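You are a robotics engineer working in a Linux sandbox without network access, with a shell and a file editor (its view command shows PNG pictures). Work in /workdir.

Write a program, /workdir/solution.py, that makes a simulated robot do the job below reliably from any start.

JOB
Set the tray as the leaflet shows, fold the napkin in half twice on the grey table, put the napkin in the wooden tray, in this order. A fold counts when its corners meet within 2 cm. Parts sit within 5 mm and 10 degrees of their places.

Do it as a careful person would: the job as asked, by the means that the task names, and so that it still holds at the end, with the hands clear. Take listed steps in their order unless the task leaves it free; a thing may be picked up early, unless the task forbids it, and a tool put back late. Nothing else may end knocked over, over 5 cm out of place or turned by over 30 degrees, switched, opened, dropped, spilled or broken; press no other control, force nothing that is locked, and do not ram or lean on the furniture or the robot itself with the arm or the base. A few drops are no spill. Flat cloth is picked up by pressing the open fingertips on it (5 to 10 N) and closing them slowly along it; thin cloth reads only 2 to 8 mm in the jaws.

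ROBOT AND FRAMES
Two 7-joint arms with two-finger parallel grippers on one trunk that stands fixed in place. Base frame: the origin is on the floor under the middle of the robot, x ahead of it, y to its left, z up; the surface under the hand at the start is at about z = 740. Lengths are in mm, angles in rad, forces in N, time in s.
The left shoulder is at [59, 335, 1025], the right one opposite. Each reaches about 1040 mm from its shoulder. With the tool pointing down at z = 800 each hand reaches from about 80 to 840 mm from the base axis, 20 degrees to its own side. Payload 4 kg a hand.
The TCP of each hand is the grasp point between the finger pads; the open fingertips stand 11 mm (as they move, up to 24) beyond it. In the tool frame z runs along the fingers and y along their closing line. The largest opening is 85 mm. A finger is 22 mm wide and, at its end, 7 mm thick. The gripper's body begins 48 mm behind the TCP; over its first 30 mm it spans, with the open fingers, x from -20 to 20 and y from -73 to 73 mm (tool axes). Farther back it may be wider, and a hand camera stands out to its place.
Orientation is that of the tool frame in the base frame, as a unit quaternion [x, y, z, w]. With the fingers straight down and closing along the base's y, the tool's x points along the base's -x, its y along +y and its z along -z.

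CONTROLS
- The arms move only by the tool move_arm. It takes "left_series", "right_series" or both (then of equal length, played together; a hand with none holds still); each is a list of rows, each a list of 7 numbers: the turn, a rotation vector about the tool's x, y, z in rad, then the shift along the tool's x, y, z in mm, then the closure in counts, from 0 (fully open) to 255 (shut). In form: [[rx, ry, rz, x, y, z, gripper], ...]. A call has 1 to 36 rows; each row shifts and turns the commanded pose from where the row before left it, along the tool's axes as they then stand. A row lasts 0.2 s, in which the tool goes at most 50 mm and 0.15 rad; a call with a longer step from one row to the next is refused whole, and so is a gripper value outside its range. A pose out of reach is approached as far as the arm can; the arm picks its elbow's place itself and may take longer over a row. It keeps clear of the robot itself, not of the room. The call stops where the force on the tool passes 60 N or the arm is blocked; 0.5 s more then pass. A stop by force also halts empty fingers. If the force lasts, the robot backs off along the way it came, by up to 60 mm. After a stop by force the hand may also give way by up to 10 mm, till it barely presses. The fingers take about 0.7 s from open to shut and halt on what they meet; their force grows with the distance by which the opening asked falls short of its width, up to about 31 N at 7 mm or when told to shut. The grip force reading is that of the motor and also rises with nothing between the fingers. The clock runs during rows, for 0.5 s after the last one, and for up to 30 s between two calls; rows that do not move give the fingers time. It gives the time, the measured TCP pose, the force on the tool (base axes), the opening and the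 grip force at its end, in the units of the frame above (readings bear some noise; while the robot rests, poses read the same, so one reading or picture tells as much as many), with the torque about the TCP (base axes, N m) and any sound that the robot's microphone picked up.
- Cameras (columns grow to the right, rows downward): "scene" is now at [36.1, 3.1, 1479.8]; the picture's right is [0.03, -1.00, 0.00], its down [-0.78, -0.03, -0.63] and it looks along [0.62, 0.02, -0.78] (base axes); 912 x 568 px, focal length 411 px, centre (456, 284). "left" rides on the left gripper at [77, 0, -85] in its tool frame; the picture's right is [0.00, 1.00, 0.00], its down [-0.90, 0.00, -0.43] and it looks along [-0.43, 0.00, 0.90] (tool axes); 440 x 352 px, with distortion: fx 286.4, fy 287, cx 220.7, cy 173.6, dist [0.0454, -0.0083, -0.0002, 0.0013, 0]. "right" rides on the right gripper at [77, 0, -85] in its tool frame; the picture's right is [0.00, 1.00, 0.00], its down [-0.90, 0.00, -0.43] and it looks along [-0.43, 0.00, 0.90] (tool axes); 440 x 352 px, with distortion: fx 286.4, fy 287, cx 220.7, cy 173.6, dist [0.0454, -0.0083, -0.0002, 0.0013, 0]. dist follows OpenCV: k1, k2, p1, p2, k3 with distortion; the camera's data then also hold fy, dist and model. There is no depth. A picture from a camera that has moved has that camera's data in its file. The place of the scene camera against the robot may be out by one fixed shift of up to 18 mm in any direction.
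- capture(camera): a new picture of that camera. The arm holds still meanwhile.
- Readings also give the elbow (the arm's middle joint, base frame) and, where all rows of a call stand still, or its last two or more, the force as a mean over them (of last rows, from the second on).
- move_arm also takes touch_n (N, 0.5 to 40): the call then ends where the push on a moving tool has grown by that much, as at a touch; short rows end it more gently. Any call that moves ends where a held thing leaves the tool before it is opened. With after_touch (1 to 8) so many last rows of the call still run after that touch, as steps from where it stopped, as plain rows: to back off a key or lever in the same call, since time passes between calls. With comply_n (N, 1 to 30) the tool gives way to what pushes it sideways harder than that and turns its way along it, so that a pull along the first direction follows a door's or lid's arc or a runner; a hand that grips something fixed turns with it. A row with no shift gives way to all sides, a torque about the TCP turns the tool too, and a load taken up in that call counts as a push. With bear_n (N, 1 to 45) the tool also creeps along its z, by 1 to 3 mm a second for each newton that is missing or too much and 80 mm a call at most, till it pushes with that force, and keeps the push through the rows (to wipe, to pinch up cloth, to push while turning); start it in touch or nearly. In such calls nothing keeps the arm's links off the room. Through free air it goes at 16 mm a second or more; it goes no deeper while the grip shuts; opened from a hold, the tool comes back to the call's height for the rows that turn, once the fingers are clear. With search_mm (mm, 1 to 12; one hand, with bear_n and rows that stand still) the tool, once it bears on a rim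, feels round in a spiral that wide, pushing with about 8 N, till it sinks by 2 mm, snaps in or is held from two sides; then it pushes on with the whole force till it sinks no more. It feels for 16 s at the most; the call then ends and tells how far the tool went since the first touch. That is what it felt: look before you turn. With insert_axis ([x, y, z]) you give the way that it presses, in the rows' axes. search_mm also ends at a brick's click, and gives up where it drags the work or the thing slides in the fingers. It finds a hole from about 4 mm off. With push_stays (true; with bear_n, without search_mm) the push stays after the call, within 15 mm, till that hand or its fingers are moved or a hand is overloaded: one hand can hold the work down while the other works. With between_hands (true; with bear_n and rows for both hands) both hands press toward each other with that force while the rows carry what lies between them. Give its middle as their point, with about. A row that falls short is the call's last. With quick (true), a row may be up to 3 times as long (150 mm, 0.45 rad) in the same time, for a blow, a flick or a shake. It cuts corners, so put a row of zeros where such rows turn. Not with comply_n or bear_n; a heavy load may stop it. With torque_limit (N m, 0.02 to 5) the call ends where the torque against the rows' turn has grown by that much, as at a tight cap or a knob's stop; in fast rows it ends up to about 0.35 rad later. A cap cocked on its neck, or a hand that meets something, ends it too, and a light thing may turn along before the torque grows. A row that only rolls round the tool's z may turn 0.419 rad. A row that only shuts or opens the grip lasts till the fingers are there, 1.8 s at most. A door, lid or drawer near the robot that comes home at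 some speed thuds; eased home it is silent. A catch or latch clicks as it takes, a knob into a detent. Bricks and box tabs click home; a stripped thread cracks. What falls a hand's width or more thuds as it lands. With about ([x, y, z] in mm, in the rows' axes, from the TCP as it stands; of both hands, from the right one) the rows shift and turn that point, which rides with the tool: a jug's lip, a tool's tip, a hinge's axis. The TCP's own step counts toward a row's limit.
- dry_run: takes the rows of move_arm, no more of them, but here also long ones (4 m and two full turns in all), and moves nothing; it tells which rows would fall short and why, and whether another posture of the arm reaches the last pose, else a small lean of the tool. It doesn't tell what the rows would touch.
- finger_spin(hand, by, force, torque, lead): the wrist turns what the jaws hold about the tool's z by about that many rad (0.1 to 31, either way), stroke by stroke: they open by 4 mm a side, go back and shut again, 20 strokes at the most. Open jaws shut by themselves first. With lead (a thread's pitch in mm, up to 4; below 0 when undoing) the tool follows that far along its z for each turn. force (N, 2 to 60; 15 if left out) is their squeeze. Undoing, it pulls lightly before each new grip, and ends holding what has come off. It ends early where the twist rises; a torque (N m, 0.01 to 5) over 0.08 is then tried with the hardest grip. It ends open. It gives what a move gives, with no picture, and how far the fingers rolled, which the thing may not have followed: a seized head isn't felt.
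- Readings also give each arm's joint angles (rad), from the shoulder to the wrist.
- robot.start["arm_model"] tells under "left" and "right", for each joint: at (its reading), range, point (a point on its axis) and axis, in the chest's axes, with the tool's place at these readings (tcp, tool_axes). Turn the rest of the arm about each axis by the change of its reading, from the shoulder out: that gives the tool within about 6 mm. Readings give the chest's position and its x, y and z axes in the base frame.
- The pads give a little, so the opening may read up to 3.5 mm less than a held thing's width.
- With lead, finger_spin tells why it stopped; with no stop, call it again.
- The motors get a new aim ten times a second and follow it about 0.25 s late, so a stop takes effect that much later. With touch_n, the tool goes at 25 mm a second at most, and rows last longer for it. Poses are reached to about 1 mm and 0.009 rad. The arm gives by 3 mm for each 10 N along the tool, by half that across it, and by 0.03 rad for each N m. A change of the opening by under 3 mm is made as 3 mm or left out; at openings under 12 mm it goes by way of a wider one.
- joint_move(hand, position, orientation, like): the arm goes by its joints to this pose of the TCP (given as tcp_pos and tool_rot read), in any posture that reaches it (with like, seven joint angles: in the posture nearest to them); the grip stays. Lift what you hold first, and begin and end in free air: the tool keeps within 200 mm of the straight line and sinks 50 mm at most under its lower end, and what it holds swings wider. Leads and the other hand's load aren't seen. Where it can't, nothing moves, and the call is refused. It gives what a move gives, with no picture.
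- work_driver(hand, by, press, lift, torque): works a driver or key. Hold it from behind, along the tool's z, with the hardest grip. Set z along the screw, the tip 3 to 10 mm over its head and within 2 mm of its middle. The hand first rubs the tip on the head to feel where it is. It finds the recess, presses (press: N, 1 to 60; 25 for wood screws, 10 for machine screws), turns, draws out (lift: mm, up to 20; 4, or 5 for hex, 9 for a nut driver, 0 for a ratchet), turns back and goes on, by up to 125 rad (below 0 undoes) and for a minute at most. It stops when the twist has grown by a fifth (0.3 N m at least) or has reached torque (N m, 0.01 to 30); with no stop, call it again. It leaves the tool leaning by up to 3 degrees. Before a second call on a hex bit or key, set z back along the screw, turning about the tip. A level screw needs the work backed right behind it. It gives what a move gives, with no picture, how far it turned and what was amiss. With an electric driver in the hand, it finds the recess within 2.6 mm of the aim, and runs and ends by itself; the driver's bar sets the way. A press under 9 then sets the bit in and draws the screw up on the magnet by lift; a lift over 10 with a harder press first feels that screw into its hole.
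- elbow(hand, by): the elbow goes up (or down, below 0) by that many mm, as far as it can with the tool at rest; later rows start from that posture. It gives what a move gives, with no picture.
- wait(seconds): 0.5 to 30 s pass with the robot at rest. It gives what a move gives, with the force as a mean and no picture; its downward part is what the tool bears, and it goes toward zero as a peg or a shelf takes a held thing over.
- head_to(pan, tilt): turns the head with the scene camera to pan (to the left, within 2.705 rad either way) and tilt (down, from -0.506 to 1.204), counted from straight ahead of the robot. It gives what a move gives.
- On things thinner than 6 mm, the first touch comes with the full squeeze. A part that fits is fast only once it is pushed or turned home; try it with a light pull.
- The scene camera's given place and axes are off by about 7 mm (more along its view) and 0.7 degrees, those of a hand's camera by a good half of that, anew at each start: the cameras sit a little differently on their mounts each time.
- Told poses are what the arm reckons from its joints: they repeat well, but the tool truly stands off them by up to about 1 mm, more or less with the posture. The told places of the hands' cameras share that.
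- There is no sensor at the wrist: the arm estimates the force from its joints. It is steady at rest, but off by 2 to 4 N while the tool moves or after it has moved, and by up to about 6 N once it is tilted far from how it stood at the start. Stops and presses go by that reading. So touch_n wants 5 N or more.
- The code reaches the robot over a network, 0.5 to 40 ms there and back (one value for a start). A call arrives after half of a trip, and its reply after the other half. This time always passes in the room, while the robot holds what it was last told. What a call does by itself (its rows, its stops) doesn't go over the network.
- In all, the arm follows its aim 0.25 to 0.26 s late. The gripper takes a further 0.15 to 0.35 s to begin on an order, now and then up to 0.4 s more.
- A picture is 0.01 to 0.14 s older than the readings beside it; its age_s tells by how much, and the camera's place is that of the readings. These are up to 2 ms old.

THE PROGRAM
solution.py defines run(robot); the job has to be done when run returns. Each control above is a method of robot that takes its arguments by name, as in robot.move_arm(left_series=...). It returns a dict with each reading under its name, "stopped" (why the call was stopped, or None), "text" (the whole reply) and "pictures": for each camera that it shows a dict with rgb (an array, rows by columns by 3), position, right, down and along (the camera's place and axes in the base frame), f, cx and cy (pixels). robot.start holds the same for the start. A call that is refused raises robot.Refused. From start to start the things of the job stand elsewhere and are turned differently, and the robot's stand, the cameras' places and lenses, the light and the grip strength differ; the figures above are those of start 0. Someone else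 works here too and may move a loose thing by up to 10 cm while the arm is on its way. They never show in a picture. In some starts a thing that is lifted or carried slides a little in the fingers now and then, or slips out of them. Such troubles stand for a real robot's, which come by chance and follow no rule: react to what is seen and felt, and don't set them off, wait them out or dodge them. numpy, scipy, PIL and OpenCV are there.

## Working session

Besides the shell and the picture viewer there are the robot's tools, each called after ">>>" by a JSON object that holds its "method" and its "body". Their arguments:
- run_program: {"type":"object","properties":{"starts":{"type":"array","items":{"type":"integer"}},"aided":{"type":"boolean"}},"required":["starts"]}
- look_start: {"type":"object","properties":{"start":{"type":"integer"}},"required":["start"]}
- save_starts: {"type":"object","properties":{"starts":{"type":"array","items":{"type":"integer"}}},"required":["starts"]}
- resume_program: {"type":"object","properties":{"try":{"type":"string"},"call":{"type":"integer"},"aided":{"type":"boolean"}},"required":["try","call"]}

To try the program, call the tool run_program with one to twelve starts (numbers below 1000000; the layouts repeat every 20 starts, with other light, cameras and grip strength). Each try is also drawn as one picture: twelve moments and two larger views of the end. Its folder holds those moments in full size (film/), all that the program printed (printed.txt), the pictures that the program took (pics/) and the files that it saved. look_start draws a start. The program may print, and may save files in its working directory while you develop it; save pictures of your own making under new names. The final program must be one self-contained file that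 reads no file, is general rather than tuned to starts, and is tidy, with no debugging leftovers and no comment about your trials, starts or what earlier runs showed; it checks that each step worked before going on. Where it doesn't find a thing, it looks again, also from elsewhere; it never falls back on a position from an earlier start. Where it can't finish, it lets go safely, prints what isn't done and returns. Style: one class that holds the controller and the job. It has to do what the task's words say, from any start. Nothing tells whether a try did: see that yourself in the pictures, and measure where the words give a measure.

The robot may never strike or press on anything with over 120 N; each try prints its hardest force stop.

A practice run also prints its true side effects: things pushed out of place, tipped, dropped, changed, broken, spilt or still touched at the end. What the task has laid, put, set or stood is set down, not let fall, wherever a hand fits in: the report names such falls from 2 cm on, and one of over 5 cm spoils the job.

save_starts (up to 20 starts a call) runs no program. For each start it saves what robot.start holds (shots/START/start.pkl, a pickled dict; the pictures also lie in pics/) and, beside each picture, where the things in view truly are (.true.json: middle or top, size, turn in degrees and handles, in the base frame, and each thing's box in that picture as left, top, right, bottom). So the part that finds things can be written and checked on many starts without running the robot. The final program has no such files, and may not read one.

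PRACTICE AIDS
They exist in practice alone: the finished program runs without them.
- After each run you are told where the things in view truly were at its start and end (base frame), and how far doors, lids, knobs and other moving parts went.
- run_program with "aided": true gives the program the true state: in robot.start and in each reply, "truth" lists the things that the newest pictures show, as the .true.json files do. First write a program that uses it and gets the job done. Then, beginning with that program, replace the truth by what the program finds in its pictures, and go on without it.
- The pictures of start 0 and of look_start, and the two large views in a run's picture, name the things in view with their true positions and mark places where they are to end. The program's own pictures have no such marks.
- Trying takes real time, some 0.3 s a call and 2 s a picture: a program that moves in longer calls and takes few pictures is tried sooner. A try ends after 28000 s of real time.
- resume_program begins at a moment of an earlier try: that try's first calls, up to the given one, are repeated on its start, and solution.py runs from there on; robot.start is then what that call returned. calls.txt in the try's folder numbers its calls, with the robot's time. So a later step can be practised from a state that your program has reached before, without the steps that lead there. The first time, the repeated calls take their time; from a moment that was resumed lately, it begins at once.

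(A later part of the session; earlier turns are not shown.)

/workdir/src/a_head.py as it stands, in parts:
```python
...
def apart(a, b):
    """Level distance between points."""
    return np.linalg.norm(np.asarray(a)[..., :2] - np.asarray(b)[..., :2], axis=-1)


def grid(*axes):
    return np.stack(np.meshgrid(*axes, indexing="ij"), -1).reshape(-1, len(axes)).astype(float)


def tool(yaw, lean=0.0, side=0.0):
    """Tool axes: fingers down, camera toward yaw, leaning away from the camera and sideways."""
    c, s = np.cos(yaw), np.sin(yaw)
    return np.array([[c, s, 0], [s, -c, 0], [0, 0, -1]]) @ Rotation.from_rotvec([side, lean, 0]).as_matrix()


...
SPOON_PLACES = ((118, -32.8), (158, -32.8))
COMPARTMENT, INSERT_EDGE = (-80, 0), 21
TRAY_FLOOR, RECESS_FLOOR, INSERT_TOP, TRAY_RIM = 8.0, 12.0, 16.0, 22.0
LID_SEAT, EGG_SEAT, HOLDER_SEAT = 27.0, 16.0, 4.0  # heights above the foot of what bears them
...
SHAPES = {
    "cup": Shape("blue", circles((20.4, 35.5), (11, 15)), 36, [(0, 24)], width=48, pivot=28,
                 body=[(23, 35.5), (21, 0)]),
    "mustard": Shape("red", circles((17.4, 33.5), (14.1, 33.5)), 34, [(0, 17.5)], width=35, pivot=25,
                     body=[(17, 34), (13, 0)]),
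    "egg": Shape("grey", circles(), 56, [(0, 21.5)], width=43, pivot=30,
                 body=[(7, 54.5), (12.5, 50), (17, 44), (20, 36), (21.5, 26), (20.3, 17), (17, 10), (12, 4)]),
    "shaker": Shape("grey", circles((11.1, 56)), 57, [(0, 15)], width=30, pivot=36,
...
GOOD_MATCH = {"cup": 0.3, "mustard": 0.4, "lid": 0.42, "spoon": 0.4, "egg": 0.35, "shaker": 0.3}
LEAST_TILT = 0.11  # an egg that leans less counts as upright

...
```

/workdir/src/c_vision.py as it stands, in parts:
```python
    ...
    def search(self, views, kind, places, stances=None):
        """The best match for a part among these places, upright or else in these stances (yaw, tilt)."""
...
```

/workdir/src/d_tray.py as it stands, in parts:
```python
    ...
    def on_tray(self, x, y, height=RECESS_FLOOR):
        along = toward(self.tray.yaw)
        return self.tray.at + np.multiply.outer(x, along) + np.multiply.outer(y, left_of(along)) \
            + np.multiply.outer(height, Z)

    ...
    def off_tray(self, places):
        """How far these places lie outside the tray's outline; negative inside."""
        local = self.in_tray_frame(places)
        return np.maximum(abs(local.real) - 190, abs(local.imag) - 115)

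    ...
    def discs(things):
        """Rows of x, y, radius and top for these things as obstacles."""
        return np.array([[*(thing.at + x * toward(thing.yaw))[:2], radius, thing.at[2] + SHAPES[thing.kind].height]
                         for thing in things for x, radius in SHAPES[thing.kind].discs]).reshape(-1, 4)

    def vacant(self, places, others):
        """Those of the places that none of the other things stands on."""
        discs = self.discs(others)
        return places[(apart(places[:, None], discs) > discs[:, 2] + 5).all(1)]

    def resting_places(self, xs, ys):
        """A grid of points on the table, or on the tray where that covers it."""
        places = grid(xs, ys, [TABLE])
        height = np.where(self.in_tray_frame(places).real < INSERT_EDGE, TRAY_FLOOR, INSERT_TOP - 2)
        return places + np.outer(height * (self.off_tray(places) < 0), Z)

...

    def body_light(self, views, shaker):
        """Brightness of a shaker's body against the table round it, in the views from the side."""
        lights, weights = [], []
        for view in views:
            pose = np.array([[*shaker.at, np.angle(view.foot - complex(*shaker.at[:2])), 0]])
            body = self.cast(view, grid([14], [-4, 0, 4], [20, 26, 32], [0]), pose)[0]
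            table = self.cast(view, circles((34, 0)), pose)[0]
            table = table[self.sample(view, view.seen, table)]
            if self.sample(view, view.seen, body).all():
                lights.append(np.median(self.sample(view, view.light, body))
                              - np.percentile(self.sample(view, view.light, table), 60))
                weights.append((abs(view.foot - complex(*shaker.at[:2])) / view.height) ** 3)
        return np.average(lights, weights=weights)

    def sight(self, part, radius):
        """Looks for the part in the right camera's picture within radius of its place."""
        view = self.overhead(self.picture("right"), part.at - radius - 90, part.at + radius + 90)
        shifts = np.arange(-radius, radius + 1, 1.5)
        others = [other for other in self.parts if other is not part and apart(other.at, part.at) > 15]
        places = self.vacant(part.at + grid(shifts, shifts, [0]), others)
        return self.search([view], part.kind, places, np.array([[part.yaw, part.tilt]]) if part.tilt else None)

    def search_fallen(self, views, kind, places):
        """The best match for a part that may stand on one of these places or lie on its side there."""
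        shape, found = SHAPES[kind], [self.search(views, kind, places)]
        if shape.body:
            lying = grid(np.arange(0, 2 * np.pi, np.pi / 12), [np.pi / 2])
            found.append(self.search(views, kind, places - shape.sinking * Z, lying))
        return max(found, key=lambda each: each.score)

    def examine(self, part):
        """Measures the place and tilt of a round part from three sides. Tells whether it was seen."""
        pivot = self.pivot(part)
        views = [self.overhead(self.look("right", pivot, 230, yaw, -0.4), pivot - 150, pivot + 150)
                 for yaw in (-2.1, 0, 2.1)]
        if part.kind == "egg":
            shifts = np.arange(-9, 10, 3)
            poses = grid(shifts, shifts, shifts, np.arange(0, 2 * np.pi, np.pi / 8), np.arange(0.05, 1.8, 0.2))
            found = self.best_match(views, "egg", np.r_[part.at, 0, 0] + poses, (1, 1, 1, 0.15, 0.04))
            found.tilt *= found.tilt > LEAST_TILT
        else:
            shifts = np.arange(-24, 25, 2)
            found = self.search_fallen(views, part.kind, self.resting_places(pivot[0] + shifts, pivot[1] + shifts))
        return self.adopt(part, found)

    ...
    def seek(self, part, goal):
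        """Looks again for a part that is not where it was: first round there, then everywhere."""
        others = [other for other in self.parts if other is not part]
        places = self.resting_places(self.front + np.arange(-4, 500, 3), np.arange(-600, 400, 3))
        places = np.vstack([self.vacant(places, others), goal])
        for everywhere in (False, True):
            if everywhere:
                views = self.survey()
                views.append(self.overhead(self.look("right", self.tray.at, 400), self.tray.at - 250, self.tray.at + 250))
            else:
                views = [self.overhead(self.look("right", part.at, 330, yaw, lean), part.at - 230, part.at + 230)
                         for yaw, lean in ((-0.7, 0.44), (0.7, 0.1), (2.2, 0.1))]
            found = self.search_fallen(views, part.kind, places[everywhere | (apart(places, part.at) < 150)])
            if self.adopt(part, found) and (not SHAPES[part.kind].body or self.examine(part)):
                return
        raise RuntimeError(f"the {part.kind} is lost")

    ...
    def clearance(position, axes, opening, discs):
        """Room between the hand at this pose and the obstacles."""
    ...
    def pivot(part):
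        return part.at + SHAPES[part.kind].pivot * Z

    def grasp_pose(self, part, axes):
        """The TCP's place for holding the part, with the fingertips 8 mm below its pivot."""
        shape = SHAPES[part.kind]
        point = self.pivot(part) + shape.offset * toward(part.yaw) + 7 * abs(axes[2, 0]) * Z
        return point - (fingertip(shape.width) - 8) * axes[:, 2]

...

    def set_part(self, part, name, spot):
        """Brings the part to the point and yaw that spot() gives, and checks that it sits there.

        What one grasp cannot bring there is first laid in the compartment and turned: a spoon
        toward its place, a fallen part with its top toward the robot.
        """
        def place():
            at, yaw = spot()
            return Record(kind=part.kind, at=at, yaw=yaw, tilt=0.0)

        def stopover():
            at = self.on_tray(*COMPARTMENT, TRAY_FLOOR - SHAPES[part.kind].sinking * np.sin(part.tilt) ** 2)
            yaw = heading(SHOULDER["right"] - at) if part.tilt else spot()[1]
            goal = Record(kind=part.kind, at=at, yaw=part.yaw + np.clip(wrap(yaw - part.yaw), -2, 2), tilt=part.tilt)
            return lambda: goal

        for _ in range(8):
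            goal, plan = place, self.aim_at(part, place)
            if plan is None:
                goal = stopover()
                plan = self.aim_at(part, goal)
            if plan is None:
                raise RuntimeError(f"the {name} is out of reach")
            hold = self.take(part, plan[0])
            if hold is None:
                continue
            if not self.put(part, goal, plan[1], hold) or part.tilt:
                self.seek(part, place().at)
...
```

```bash
cd /workdir; cat src/dev.py; cat exp/t1.py; cat tools/mk2.sh tools/rl.sh tools/fl.sh tools/off.py tools/vcheck.py tools/eg.py
```

```text
# ======== dev harness ========
import os, time, pickle, traceback
START=int(os.getcwd().split('start')[-1].split('_')[0]) if 'start' in os.getcwd() else 0
def log(*a):
    with open('log.txt','a') as f: print(*a,file=f)
KN={'egg cup':'cup','boiled egg':'egg','egg spoon':'spoon','salt pot':'shaker','pepper pot':'shaker','mustard pot':'mustard','mustard lid':'lid','breakfast tray':'tray','pulp holder':'holder'}
class Spy:
    def __init__(s,r): s.r=r; s.start=r.start; s.Refused=r.Refused; s.n=0; s.k=0; s.truth=r.start.get('truth') or []; s.job=None; s.inhand=None; s.known={}; s.ey=0; s.ns=0; s.quiet=0
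    def things(s,kind): return [t for t in s.truth if KN.get(t['name'])==kind]
    def near(s,kind,at):
        T=s.things(kind); return min(T,key=lambda t:apart(t['centre'],at)) if T else None
    def __getattr__(s,name):
        def f(**kw):
            try: r=getattr(s.r,name)(**kw)
            except s.r.Refused as e: log('  refused',name,str(e)[:100]); raise
            s.n+=1; s.truth=r.get('truth') or s.truth
            if 'left_elbow' in r: s.ey=max(s.ey,r['left_elbow'][1])
            if name=='capture':
                c=kw['camera']; tag='p%03d'%s.k; s.k+=1; pic=r['pictures'][c]
                pickle.dump(dict(pic=pic,camera=c,truth=r.get('truth'),mount=s.job.mount[c].copy(),grey=s.job.grey.get(c),gap=s.job.asked.get(c),call=s.n),open(tag+'.pkl','wb')); cv2.imwrite(tag+'.png',pic['rgb'][:,:,::-1])
            if r.get('stopped') and not (s.quiet and 'left the tool' in r['stopped']): log('  [%d] stopped:'%s.n,r['stopped'][11:70],np.round(r['right_tcp_pos']),'w',r['right_gripper_width'],'F',r['right_force'])
            if name=='move_arm' and 'out of reach' in r['text']: s.short(r)
            if 'right_tcp_pos' in r and s.truth: s.watch(r)
            return r
        return f
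    def short(s,r):
        s.ns+=1
        if s.ns<4: log('  [%d] SHORT'%s.n,[l[:5]+l[l.rfind('(row'):][:75] for l in r['text'].split('\n') if 'reach' in l])
    def watch(s,r):
        h=s.job.held; p=np.array(r['right_tcp_pos']); R=Rotation.from_quat(r['right_tool_rot']).as_matrix()
        if h is None: s.inhand=None
        else:
            t=s.near(h.kind,p)
            if t:
                v=np.r_[(np.array(t['centre'])-p)@R,t['tilt']]
                if s.inhand is not None and abs(v-s.inhand).max()>2.5: log('  [%d] SLIDE'%s.n,h.kind,s.inhand.round(),'->',v.round(),'at',t['centre'],'w',r['right_gripper_width'])
                s.inhand=v
        for name in KN:
            T=[np.array(t['centre']) for t in s.truth if t['name']==name]; old=s.known.get(name,[])
            if len(T)<len(old): continue
            for c in T:
                if len(T)==len(old) and min(np.linalg.norm(c-o) for o in old)>2.5 and not (h is not None and KN[name]==h.kind): log('  [%d] MOVED'%s.n,name,[o.tolist() for o in old],'->',c,'tcp',p.round())
            s.known[name]=T
class Dev(BreakfastJob):
    held=None
    def err(s,f):
        if not hasattr(f,'at'): return 'none'
        t=s.robot.near(f.kind,f.at)
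        if t is None: return '%s s%.2f'%(f.kind,f.score)
        e=(f.at+(SHAPES[f.kind].height/2-SHAPES[f.kind].pivot)*np.sin(f.tilt)*toward(f.yaw))[:2]-t['centre'][:2]; o='%s s%.2f e(%.1f,%.1f)'%(t['name'].replace('egg ','').replace(' pot',''),f.score,*e)
        if t['tilt']>4 or f.tilt: o+=' T%d/%d y%d z%.1f'%(np.degrees(f.tilt),t['tilt'],np.degrees(wrap(f.yaw)),f.at[2]+SHAPES[f.kind].pivot+(SHAPES[f.kind].height/2-SHAPES[f.kind].pivot)*np.cos(f.tilt)-t['centre'][2])
        if f.kind in('spoon','tray'): o+=' %.1fd'%np.degrees(wrap(f.yaw-np.radians(t['yaw']+90*(f.kind=='spoon'))))
        return o
    def spot_tray(s): super().spot_tray(); log('spot',s.err(s.tray),'front',s.front)
    def close_in_on_tray(s,*a): super().close_in_on_tray(*a); log('close',s.err(s.tray))
    def fit_tray(s,*a,**k):
        n=super().fit_tray(*a,**k); log('  fit n',n,s.err(s.tray),*([s.mount['right'][:3].round(1),np.degrees(s.mount['right'][3:]).round(2)] if k else [])); return n
    def body_light(s,v,p):
        x=super().body_light(v,p); log('light',s.err(p),round(x,2)); return x
    def find_parts(s):
        try: super().find_parts()
        finally: log('parts',*[s.err(p)+';' for p in s.parts+[s.holder] if p],'front',s.front)
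    def sight(s,*a):
        f=super().sight(*a); log('  sight p%d'%(s.robot.k-1),s.err(f)); return f
    def seek(s,p,g): log('  SEEK',p.kind); super().seek(p,g)
    def search_fallen(s,*a): f=super().search_fallen(*a); log('  fallen p%d'%(s.robot.k-1),s.err(f)); return f
    def best_match(s,v,kind,poses,steps):
        f=super().best_match(v,kind,poses,steps)
        if steps[4]: log('  egg p%d'%(s.robot.k-1),s.err(f))
        return f
    def take(s,part,axes):
        s.part=part; h=super().take(part,axes)
        if h is None: log('  MISS w',s.opening('right'))
        else: s.held=part
        return h
    def plan_grasp(s,*a):
        r=super().plan_grasp(*a); log('  plan',*([tool_angles(r[0])[:2].round(2),tool_angles(r[1])[:2].round(2)] if r else ['NONE'])); return r
    def release(s,w):
        t=s.robot.near(s.part.kind,s.pose('right')[0]); log('  release',t and (t['foot_top_z'],t['tilt']),'w',s.opening('right'),'Fz',s.now['right_force'][2]); s.held=None; super().release(w)
    def set_part(s,part,name,place):
        log('[%d]'%s.robot.n,name); super().set_part(part,name,place); t=s.robot.near(part.kind,part.at); T=s.robot.things('tray')
        if t: log('SET',name,'off',(np.array(t['centre'][:2])-place()[0][:2]).round(1),'z',t['foot_top_z'],'tilt',t['tilt'])
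    def nap(s):
        n=[t for t in s.robot.truth if t['name']=='napkin']
        return np.array(n[0]['own_corners'],float) if n else None
    def napinfo(s,n=None):
        K=s.nap()
        if K is None: return ''
        D=np.linalg.norm(K[:,None]-K,axis=2); P=np.sort(D[np.triu_indices(4,1)]); o=' M%d'%P[-1] if P[-1]<100 else ' m%d,%d'%(P[0],P[1]) if P[0]<100 else ''
        if P[-1]<100: o+=' AB%d,%d'%tuple(((K[0]+K[1]-K[2]-K[3])/2)[:2].round())
        if n is not None and globals().get('CORNERS'):
            for c in n.corners:
                near=K[apart(K,c)<45]
                if len(near): o+=' (%d,%d)'%tuple((near.mean(0)-c)[:2].round())
        return o
    def see_napkin(s,*a):
        k=s.robot.k; n=super().see_napkin(*a); log('N p%d%s f%s'%(s.robot.k-1,'+'*(s.robot.k-k-1),s.folds(n)),(n.middle[:2]-[s.front,0]).round().astype(int),'%.2f'%n.yaw,np.r_[n.lengths,n.widths].round().astype(int),s.napinfo(n)); return n
    def pinch(s,p):
        r=super().pinch(p); log('N pinch',r,*[s.opening(h) for h in p]); return r
    def lies_as_seen(s,n):
        r=super().lies_as_seen(n)
        if not r: log('N NOT as seen')
        return r
    def clamp(s,y):
        r=super().clamp(y); s.robot.capture(camera='right'); K=s.nap(); o=''
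        if K is not None: I=(K-s.tips('right'))@s.pose('right')[1]; o=I[np.linalg.norm(I,axis=1)<80][:,[0,2]].round().astype(int).ravel()
        log('N clamp',r,s.opening('right'),o); return r
    def smooth_tuck(s):
        super().smooth_tuck()
    def look_left(s,t): s.robot.capture(camera='scene'); K=s.nap(); log('N',t,K is not None and (K.mean(0)[:2].round(),s.napinfo()))
    def fold_napkin(s): s.robot.quiet=1; log('[%d] napkin'%s.robot.n,'front',s.front); super().fold_napkin()
    def unclamp(s,*a): log('N unclamp',s.opening('right'),np.round(s.now['right_joint angles'][4:],1)); super().unclamp(*a)
def run(robot):
    t=time.time(); spy=Spy(robot); job=spy.job=Dev(spy)
    try: (globals().get('main') or Dev.run)(job)
    except Exception: log('CRASH',traceback.format_exc())
    spy.watch=lambda r:0; log('real',round(time.time()-t),'clock',job.now['clock'],'calls',spy.n)
    if globals().get('AWAY',True):
        try:
            robot.head_to(pan=-2.5,tilt=-0.3)
            for h in HANDS: job.park(h); job.go(h,(np.array([640,SHOULDER[h][1],1400]),tool(0,2.5)),step=45,turn=0.14)
        except Exception: pass
_take=Dev.take; _set=Dev.set_part; RNG=np.random.default_rng(START)
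def take(s,part,axes):
    h=_take(s,part,axes)
    if h is not None and not getattr(part,'dropped',0) and SHAPES[part.kind].body and (part.kind in('egg','shaker') or RNG.random()<0.5):
        part.dropped=1; p,R=s.pose('right'); a=RNG.uniform(0.5,0.8) if part.kind!='egg' else RNG.uniform(0.2,0.7)
        if part.kind in('cup','mustard'): a=1.0
        R2=R@Rotation.from_rotvec([0,a,0]).as_matrix()
        s.go('right',(p,R2),(p-40*Z,R2)); s.held=None; s.go('right',(None,None,SHAPES[part.kind].width+14),(None,None,None,3)); s.go('right',(p+20*Z,R),(None,None,0))
        log('  DROPPED')
    return h
def set_part(s,part,name,spot):
    if part.kind in('spoon','lid'): return
    try: _set(s,part,name,spot)
    except RuntimeError as e: log('FAIL',e); s.grip('right',OPEN)
Dev.take=take; Dev.set_part=set_part
def main(s): s.find_things(); s.set_tray()
AWAY=False
#!/bin/bash
cd /workdir; cat src/[a-z]_*.py > src/final.txt; cat src/final.txt src/dev.py $1 > solution.py; python3 -m py_compile solution.py
#!/bin/bash
for d in /workdir/runs/$1; do echo "== ${d##*start}"; sed -n '/^parts/,$p' $d/log.txt | tail -n +2 | grep -vE "fit n|MOVED|left the tool|DROPPED" | sed -E 's/boiled //;s/ +/ /g;s/: row.*(changed by as muc|blocked)//;s/ w [0-9.]+ F .*//;s/ Fz.*//;s/release/rel/;s/fallen/f/;s/sight/s/;s/egg p([0-9]+) egg/E\1/;s/(s|f) p([0-9]+) [a-z ]+ s0/\1\2 /;s/\.0([],])/\1/g' | tr '\n' '|' | sed -E 's/\|(\[[0-9]+\] [a-z])/\n\1/g'; echo; done
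#!/bin/bash
for d in /workdir/runs/$1_*; do echo "${d##*start} $(grep -h PAR $d/log.txt | cut -c6-) | $(grep -E '^N p[0-9]' $d/log.txt | grep -v ' f0' | sed -E 's/^N p[0-9]+\+* (f[^ ]*) .*\] +([mM].*)/\1 \2/;s/^f[12] //' | uniq | tr '\n' '|') $(head -c 200 $d/printed.txt | sed 's/.*(/(/')"; grep -E "refused|SHORT|stopped.*(passed|blocked)|CRASH|MOVED (breakfast|pulp)|False|NOT" $d/log.txt | cut -c1-130|head -3; done
import sys,glob,pickle,types; sys.path.insert(0,'/workdir/tools')
exec(''.join(open(f).read() for f in sorted(glob.glob('/workdir/src/[a-z]_*.py'))))
from mont import mont
def job():
    return BreakfastJob(types.SimpleNamespace(start={}))
def loadp(j,f,mount=None):
    k=pickle.load(open(f,'rb')); c=k['camera']; j.robot.capture=lambda camera:{'pictures':{c:k['pic']}}
    if c in j.asked: j.asked[c]=k['gap']
    j.mount[c]=k['mount'] if mount is None else mount
    if k['grey'] is not None: j.grey[c]=k['grey']
    return j.picture(c),k['truth']
KN={'egg cup':'cup','boiled egg':'egg','egg spoon':'spoon','salt pot':'shaker','pepper pot':'shaker','mustard pot':'mustard','mustard lid':'lid','breakfast tray':'tray','pulp holder':'holder'}
exec(open('/workdir/tools/off.py').read()); import time,re
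from multiprocessing import Pool
def one(d):
    j=job(); fs=sorted(glob.glob(d+'/p*.pkl')); P=[loadp(j,f) for f in fs[:18]]
    L=open(d+'/log.txt').read(); j.front=float(re.search(r'front ([\d.]+)',L).group(1))
    T={}
    for p,tr in P:
        for t in [t for t in tr if 'centre' in t]: T[(t['name'],round(t['centre'][0]/9),round(t['centre'][1]/9))]=t
    T=list(T.values()); t=[t for t in T if t['name']=='breakfast tray'][0]; j.tray=Record(at=np.r_[t['centre'][:2],TABLE],yaw=np.radians(t['yaw']))
    pics=[p for p,_ in P]; it=iter(pics[8:]); j.look=lambda *a,**k:next(it); t0=time.time()
    try: j.find_parts()
    except Exception as e: return d,repr(e),[(p.kind,round(p.score,2)) for p in j.parts]
    o=''
    for p in j.parts+[j.holder]:
        t=min([t for t in T if KN.get(t['name'])==p.kind],key=lambda t:apart(t['centre'],p.at)); o+=' %s%d/%.1f'%(t['name'].split()[0 if p.kind=='shaker' else -1][:2],p.score*100,apart(t['centre'],p.at))
    return d[-12:],o,round(time.time()-t0)
with Pool(2) as p:
    for r in p.imap(one,sorted(sum([glob.glob('/workdir/runs/'+a) for a in sys.argv[1:]],[]))): print(*r)
import sys,re; sys.path.insert(0,"/workdir/tools"); from ov import *
def cases(pat):
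    out=[]
    for d in sorted(glob.glob('/workdir/runs/'+pat)):
        for m in re.finditer(r'  egg p(\d+) boiled egg s[\d.]+ e\([^)]*\)(?: T(-?\d+)/(\d+) y(-?\d+))?',open(d+'/log.txt').read()):
            j=job(); pics,tr=views_of(j,d.split('/')[-1],int(m[1])); piv=aim(pics); t=min([t for t in tr if t['name']=='boiled egg'],key=lambda t:apart(t['centre'],piv))
            pose=np.r_[t['centre'][:2],t['centre'][2]-28,np.radians(float(m[4] or 0)+180*(float(m[2] or 0)<0)),np.radians(t['tilt'])]
            out.append(Record(j=j,V=[j.overhead(p,piv-150,piv+150) for p in pics],pose=pose,t=t,name=d[-3:]+':'+m[1],pics=pics))
    return out
def egg(p,n=12):
    R,h0,top,e,bot=p; a=np.linspace(-1.25,1.45,n); 
    return np.c_[R*np.cos(a)*np.where(a>0,1-e/10*np.sin(a)**2,1),h0+np.sin(a)*np.where(a>0,top-h0,h0-bot)].tolist()
def est(i,V=None):
    V=V or i.V; s=np.arange(-4,5,2); f=i.j.best_match(V,'egg',np.r_[i.pose[:3],0,0]+grid(s,s,[-2,0,2],np.arange(0,6.28,np.pi/8),np.arange(max(0.05,i.pose[4]-.4),i.pose[4]+.4,0.1)),(1,1,1,.15,.04)); return f
def report(I):
    F=[est(i) for i in I]; print(' '.join('%d/%d'%(round(np.degrees(abs(f.tilt))),i.t['tilt']) for f,i in zip(F,I)),'| rms %.1f'%np.sqrt(np.mean([(np.degrees(abs(f.tilt))-i.t['tilt'])**2 for f,i in zip(F,I) if i.t['tilt']<20])),'s %.3f'%np.mean([f.score for f in F]),'z %.1f'%np.mean([f.at[2]+28-i.t['centre'][2] for f,i in zip(F,I) if i.t['tilt']<20])); return F
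if __name__=='__main__':
    I=cases('049*'); report(I); p=np.array([21.5,26,56,0.5,0])
    def sc(p): SHAPES['egg'].body=egg(p); return np.mean([i.j.match(i.V,'egg',i.pose[None],True)[0] for i in I])
    for r in range(4):
        sc(p)
        for i in I:
            q=i.pose.copy(); q[4]=np.radians(i.t['tilt']); f=i.j.best_match(i.V,'egg',q[None],(.7,.7,.7*(i.t['tilt']>20),.15,0)); i.pose=np.r_[f.at,f.yaw,f.tilt]
        for _ in range(2):
          for k in range(len(p)):
            c=[p+d*np.eye(len(p))[k] for d in(-1,-.3,-.1,0,.1,.3,1)]; p=c[np.argmax([sc(x) for x in c])]
        print(p.round(2),sc(p).round(3))
    report(I); print(np.round(egg(p),1).tolist())
```

```bash
cd /workdir; grep -h "fallen" runs/049_*/log.txt | sed -E 's/ +fallen //;s/boiled //' | awk '{printf "%s | ", $0} END {print ""}' | cut -c1-3500; cat tools/ov.py
```

```text
p22 mustard s0.61 e(0.1,-0.2) | p25 mustard s0.68 e(0.1,-0.3) | p32 salt s0.32 e(-8.5,-28.7) T90/0 y179 z-13.0 | p35 salt s0.68 e(-0.2,0.2) | p42 salt s0.39 e(-133.4,-96.8) T90/0 y-168 z-25.0 | p45 salt s0.34 e(-152.5,-85.6) T90/0 y4 z-25.0 | p60 salt s0.36 e(-125.8,-81.1) T90/0 y8 z-25.0 | p63 salt s0.33 e(-138.9,-97.3) T90/0 y13 z-25.0 | p70 cup s0.81 e(-0.1,0.4) | p73 cup s0.53 e(-0.0,0.2) | p83 egg s0.56 e(0.3,-0.4) T0/53 y0 z-4.0 | p94 egg s0.59 e(0.4,-1.8) T90/65 y64 z-10.5 | p21 mustard s0.64 e(0.3,1.7) T90/85 y63 z1.5 | p24 mustard s0.49 e(0.2,-2.5) T90/85 y76 z1.5 | p30 salt s0.38 e(-100.0,122.1) T90/0 y-1 z-13.0 | p33 salt s0.37 e(-77.5,138.2) T90/0 y3 z-13.0 | p39 salt s0.39 e(-84.2,179.6) T90/0 y1 z-13.0 | p42 salt s0.32 e(-85.5,184.5) T90/0 y-166 z-13.0 | p58 salt s0.84 e(1.2,-0.4) T90/90 y177 z0.0 | p61 salt s0.63 e(0.1,-0.2) T90/90 y177 z0.0 | p66 salt s0.79 e(-0.2,0.3) T90/90 y-177 z0.0 | p69 salt s0.64 e(0.1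,0.4) T90/90 y179 z0.0 | p75 cup s0.86 e(0.6,0.4) | p78 cup s0.51 e(0.7,0.1) | p86 cup s0.76 e(0.2,-0.1) | p89 cup s0.58 e(0.5,0.1) | p96 egg s0.74 e(1.6,0.6) T90/84 y13 z0.5 | p112 egg s0.60 e(1.7,-0.4) T0/32 y0 z-2.0 | p21 mustard s0.72 e(-0.2,-1.1) T90/85 y63 z1.5 | p24 mustard s0.57 e(-0.5,1.2) T90/85 y-121 z1.5 | p35 pepper s0.69 e(-1.0,0.5) T90/90 y154 z0.0 | p38 pepper s0.58 e(-1.3,0.3) T90/90 y150 z0.0 | p44 salt s0.81 e(-1.7,0.1) T90/90 y-8 z0.0 | p47 salt s0.58 e(-2.9,-0.5) T90/90 y178 z0.0 | p61 cup s0.79 e(-1.1,-0.5) | p64 cup s0.59 e(-0.8,-0.4) | p71 egg s0.58 e(-0.9,-1.2) T0/26 y0 z-2.0 | p87 egg s0.58 e(-0.4,-3.1) T90/65 y74 z-10.5 | p24 pepper s0.54 e(-3.3,2.4) T90/90 y163 z0.0 | p27 pepper s0.63 e(-0.2,1.0) T90/90 y-9 z0.0 | p40 pepper s0.73 e(-1.5,0.2) T90/90 y-123 z0.0 | p43 pepper s0.68 e(-1.7,-0.1) T90/90 y-123 z0.0 | p48 salt s0.65 e(-1.3,1.2) | p51 salt s0.63 e(-0.9,0.8) | p56 salt s0.69 e(-1.2,1.1) | p59 salt s0.54 e(-0.7,1.7) | p66 cup s0.77 e(-0.8,-0.3) | p69 cup s0.55 e(-1.1,0.4) | p73 cup s0.79 e(-1.6,0.3) | p76 cup s0.56 e(-2.1,0.2) | p86 egg s0.63 e(0.6,-1.3) T0/49 y0 z-3.0 | p102 egg s0.61 e(0.8,0.0) T0/43 y0 z-4.0 | 
exec(open('/workdir/tools/off.py').read())
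def views_of(j,run,last,n=3):
    P=[loadp(j,'/workdir/runs/%s/p%03d.pkl'%(run,i)) for i in range(last-n+1,last+1)]; return [p for p,_ in P],P[-1][1]
def draw(j,v,f,half=48,k=4):
    pose=np.array([[*f.at,f.yaw,f.tilt]]); c=j.silhouette(v,SHAPES[f.kind],pose)[0]; m=c.mean(); half=abs(c-m).max()*1.25; N=240; k=N/2/half
    g=np.linspace(-half,half,N); at=m+g[:,None]+1j*g
    im=np.dstack([j.sample(v,v.rgb[...,i].astype(float),at,True) for i in (2,1,0)]); im=np.uint8((im/im.max())**0.7*255).copy()
    for p in (c-m+half*(1+1j))*k: cv2.circle(im,(int(p.imag),int(p.real)),1,(0,0,255),-1)
    return im
def aim(pics):
    A=sum(np.eye(3)-np.outer(p.axes[:,2],p.axes[:,2]) for p in pics); b=sum((np.eye(3)-np.outer(p.axes[:,2],p.axes[:,2]))@p.position for p in pics); return np.linalg.solve(A,b)
def redo(run,last,kind):
    j=job(); pics,tr=views_of(j,run,last); piv=aim(pics); t=[t for t in tr if t['name']=='breakfast tray']
    j.tray=Record(at=np.r_[t[0]['centre'][:2],TABLE],yaw=np.radians(t[0]['yaw'])) if t else Record(at=np.zeros(3),yaw=0)
    it=iter(pics); j.look=lambda *a,**k:next(it); part=Record(kind=kind,at=piv-SHAPES[kind].pivot*Z,yaw=0,tilt=0); out=[]
    j.adopt=lambda p,f:out.append(f); j.examine(part)
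    return j,[j.overhead(p,piv-150,piv+150) for p in pics],out[0],min([t for t in tr if KN.get(t['name'])==kind],key=lambda t:apart(t['centre'],piv))
if __name__=='__main__':
    ims=[]
    for a in sys.argv[1:]:
        run,last,kind=a.split(':'); j,V,f,t=redo('049_start'+run if len(run)<4 else run,int(last),kind); print(a,f.score.round(2),np.degrees([f.yaw,f.tilt]).round(),f.at.round(1),t['centre'],t['tilt'])
        ims.append(np.hstack([draw(j,v,f) for v in V]))
    if len(ims)%2: ims.append(ims[0]*0)
    cv2.imwrite('/workdir/view/a.png',np.vstack([np.hstack(ims[i:i+2]) for i in range(0,len(ims),2)]))
```

```bash
cd /workdir; python3 - <<'E'
import re
def sub(f,a,b):
    s=open(f).read(); assert s.count(a)==1,(f,a,s.count(a)); open(f,'w').write(s.replace(a,b))
h='src/a_head.py'; t='src/d_tray.py'
sub(h,"""                 body=[(7, 54.5), (12.5, 50), (17, 44), (20, 36), (21.5, 26), (20.3, 17), (17, 10), (12, 4)]),""",
"""                 body=[(2.5, 55.5), (7.5, 53.7), (12.1, 50.3), (16.1, 45.4), (19.2, 39.3), (21.1, 32.5),
                       (21.7, 25.3), (20.9, 18.9), (18.9, 13), (15.7, 7.8), (11.6, 3.7), (6.8, 0.9)]),""")
sub(h,"LEAST_TILT = 0.11  # an egg that leans less counts as upright","GOOD_LYING_MATCH = 0.43\nLEAST_TILT = 0.12  # an egg that leans less counts as upright")
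sub(h,"COMPARTMENT, INSERT_EDGE = (-80, 0), 21","COMPARTMENT, INSERT_EDGE = (-80, 0), 21\nSIDINGS = grid([-145, -15], [-60, 60])  # places in the compartment for a part that is in the way")
sub(t,"""        shape, found = SHAPES[kind], [self.search(views, kind, places)]
        if shape.body:
            lying = grid(np.arange(0, 2 * np.pi, np.pi / 12), [np.pi / 2])
            found.append(self.search(views, kind, places - shape.sinking * Z, lying))
        return max(found, key=lambda each: each.score)
""","""        shape, standing = SHAPES[kind], self.search(views, kind, places)
        if not shape.body:
            return standing
        stances = grid(np.arange(0, 2 * np.pi, np.pi / (12 if len(places) > 1000 else 30)), [np.pi / 2])
        lying = self.search(views, kind, places - shape.sinking * Z, stances)
        return lying if lying.score > max(standing.score, GOOD_LYING_MATCH) else standing
""")
sub(t,"""            found.tilt *= found.tilt > LEAST_TILT
""","""            found.yaw += np.pi * (found.tilt < 0)
            found.tilt = abs(found.tilt) * (abs(found.tilt) > LEAST_TILT)
""")
sub(t,"""            found = self.search_fallen(views, part.kind, self.resting_places(pivot[0] + shifts, pivot[1] + shifts))
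""","""            places = self.vacant(self.resting_places(pivot[0] + shifts, pivot[1] + shifts), self.besides(part))
            found = self.search_fallen(views, part.kind, places)
""")
sub(t,"""    def body_light(self""","""    def besides(self, part):
        return [other for other in self.parts if other is not part]

    def body_light(self""")
sub(t,"""        others = [other for other in self.parts if other is not part and apart(other.at, part.at) > 15]
""","""        others = [other for other in self.parts if apart(other.at, part.at) > 15]
""")
sub(t,"""        others = [other for other in self.parts if other is not part]
        places = self.resting_places(self.front + np.arange(-4, 500, 3), np.arange(-600, 400, 3))
        places = np.vstack([self.vacant(places, others), goal])
""","""        places = self.resting_places(self.front + np.arange(-4, 500, 3), np.arange(-600, 400, 3))
        places = np.vstack([self.vacant(places, self.besides(part)), goal])
""")
sub(t,"""        others = [other for other in self.parts if other is not part]
        around = self.discs(others + [self.holder] * (part.kind != "egg"))
""","""        around = self.discs(self.besides(part) + [self.holder] * (part.kind != "egg"))
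""")
E
grep -n "def plan_grasp" -A40 src/d_tray.py | head -5; cat runs/049_start*/log.txt | grep -E "plan|MISS|FAIL|stopped" | cut -c1-90 | head -0
```

```text
255:    def plan_grasp(self, part, goal):
256-        """Tool axes for taking the part and for setting it down as the goal, with room round the fingers.
257-
258-        Their leans about the closing line differ by the tilt that the part is to lose.
259-        """
```

```bash
cd /workdir; python3 - <<'E'
def sub(f,a,b):
    s=open(f).read(); assert s.count(a)==1,(f,a,s.count(a)); open(f,'w').write(s.replace(a,b))
h='src/a_head.py'; t='src/d_tray.py'
sub(h,"SIDINGS = grid([-145, -15], [-60, 60])","SIDINGS = grid([-145, -15], [-48, 48])")
sub(t,"""    def set_part(self, part, name, spot):
""","""    def make_room(self, part):
        \"\"\"Moves what stands on the table too close to a fallen part into the compartment.\"\"\"
        axes = tool(part.yaw)
        hand = self.grasp_pose(part, axes), axes, SHAPES[part.kind].width + 18
        for other in self.besides(part):
            movable = other.kind != "egg" and not other.tilt and self.off_tray(other.at) > 0
            if movable and self.clearance(*hand, self.discs([other])) < 2:
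                siding = max(self.on_tray(*SIDINGS.T, TRAY_FLOOR), key=lambda at: apart(self.discs(self.parts), at).min())
                self.set_part(other, other.kind, lambda: (siding, self.tray.yaw + np.pi / 2))

    def set_part(self, part, name, spot):
""")
sub(t,"""        for _ in range(8):
            goal, plan = place""","""        for _ in range(8):
            if part.tilt:
                self.make_room(part)
            goal, plan = place""")
E
time OMP_NUM_THREADS=1 python3 tools/vcheck.py '046_*' '033_*' | cut -c1-170
```

```text
033_start160  pe44/1.3 sa60/1.3 cu82/0.9 cu77/0.8 po63/1.2 li75/1.0 sp78/2.4 sp72/1.3 eg57/2.3 eg61/1.4 ho82/1.1 14
033_start161  pe52/1.3 sa64/1.3 cu66/1.9 cu67/1.0 po59/0.8 li71/0.2 sp67/0.6 sp63/2.3 eg66/1.0 eg56/1.9 ho84/0.4 12
033_start163  pe63/0.7 sa55/0.8 cu77/1.4 cu74/0.9 po59/0.9 li56/0.3 sp72/0.3 sp63/1.6 eg66/0.6 eg59/0.7 ho84/1.1 14
033_start166  pe66/1.2 sa63/0.5 cu77/0.7 cu77/0.2 po62/1.3 li74/0.7 sp76/1.5 sp67/1.9 eg61/0.6 eg58/1.6 ho81/0.5 14
033_start169  pe58/0.5 sa62/0.4 cu84/0.6 cu79/0.5 po65/0.6 li76/0.4 sp77/0.7 sp76/0.7 eg59/1.3 eg60/2.4 ho84/0.5 16
033_start171  pe45/0.8 sa65/1.5 cu81/1.0 cu78/0.7 po69/1.0 li78/0.4 sp75/0.9 sp75/1.7 eg60/1.2 eg56/0.8 ho81/0.4 13
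033_start173  pe57/0.4 sa68/0.1 cu81/0.7 cu75/0.4 po64/0.6 li75/0.8 sp76/0.9 sp73/1.4 eg59/0.6 eg59/1.1 ho80/0.2 15
033_start174  pe64/0.8 sa53/0.8 cu75/0.8 cu77/0.8 po64/1.0 li76/1.4 sp71/0.8 sp67/0.2 eg61/1.6 eg55/2.7 ho85/1.1 14
033_start176  pe65/0.4 sa58/0.7 cu77/1.2 cu77/1.2 po64/1.0 li72/1.0 sp71/1.0 sp74/1.9 eg65/2.4 eg60/0.5 ho79/0.5 14
033_start178  pe67/0.7 sa63/0.4 cu80/1.1 cu80/0.8 po61/0.7 li77/0.9 sp75/1.3 sp76/1.3 eg59/1.8 eg56/1.5 ho86/1.1 12
046_start184  pe40/0.4 sa61/0.3 cu81/0.4 cu78/1.1 po72/1.3 li76/0.8 sp76/1.0 sp74/1.8 eg75/1.2 eg56/0.8 ho91/0.9 13
046_start185  pe58/2.5 sa66/0.6 cu69/1.7 cu68/1.8 po57/1.5 li75/1.4 sp76/1.9 sp73/1.8 eg79/0.9 eg60/0.9 ho69/2.0 11
046_start186  pe68/0.9 sa58/0.5 cu80/0.5 cu77/0.7 po60/0.8 li74/0.6 sp73/1.9 sp68/1.7 eg59/1.6 eg58/1.2 ho76/0.5 12
046_start187  pe63/1.3 sa64/1.1 cu82/1.0 cu81/0.9 po66/1.8 li73/1.4 sp75/1.8 sp74/2.2 eg57/1.4 eg56/2.1 ho74/1.6 15
046_start188  pe63/1.3 sa68/0.8 cu83/1.0 cu81/0.8 po64/0.8 li75/0.9 sp74/1.9 sp70/0.9 eg64/0.2 eg59/1.8 ho89/1.0 15
046_start189  pe58/0.6 sa65/0.9 cu85/0.5 cu78/1.2 po62/0.6 li76/1.1 sp73/1.7 sp75/0.4 eg60/2.3 eg61/1.0 ho83/1.0 17
046_start190  pe64/0.9 sa54/1.4 cu79/1.5 cu76/1.3 po64/1.3 li70/1.4 sp69/1.6 sp76/2.8 eg57/0.6 eg58/1.1 ho82/1.3 17
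046_start191  pe51/0.8 sa59/1.2 cu77/1.4 cu73/1.6 po65/0.9 li76/1.5 sp76/2.3 sp73/2.0 eg62/0.8 eg58/0.6 ho78/1.1 15
real	2m11.489s
user	4m5.585s
sys	0m6.484s
```

```bash
cd /workdir; tools/mk2.sh
```

```text
(no output)
```

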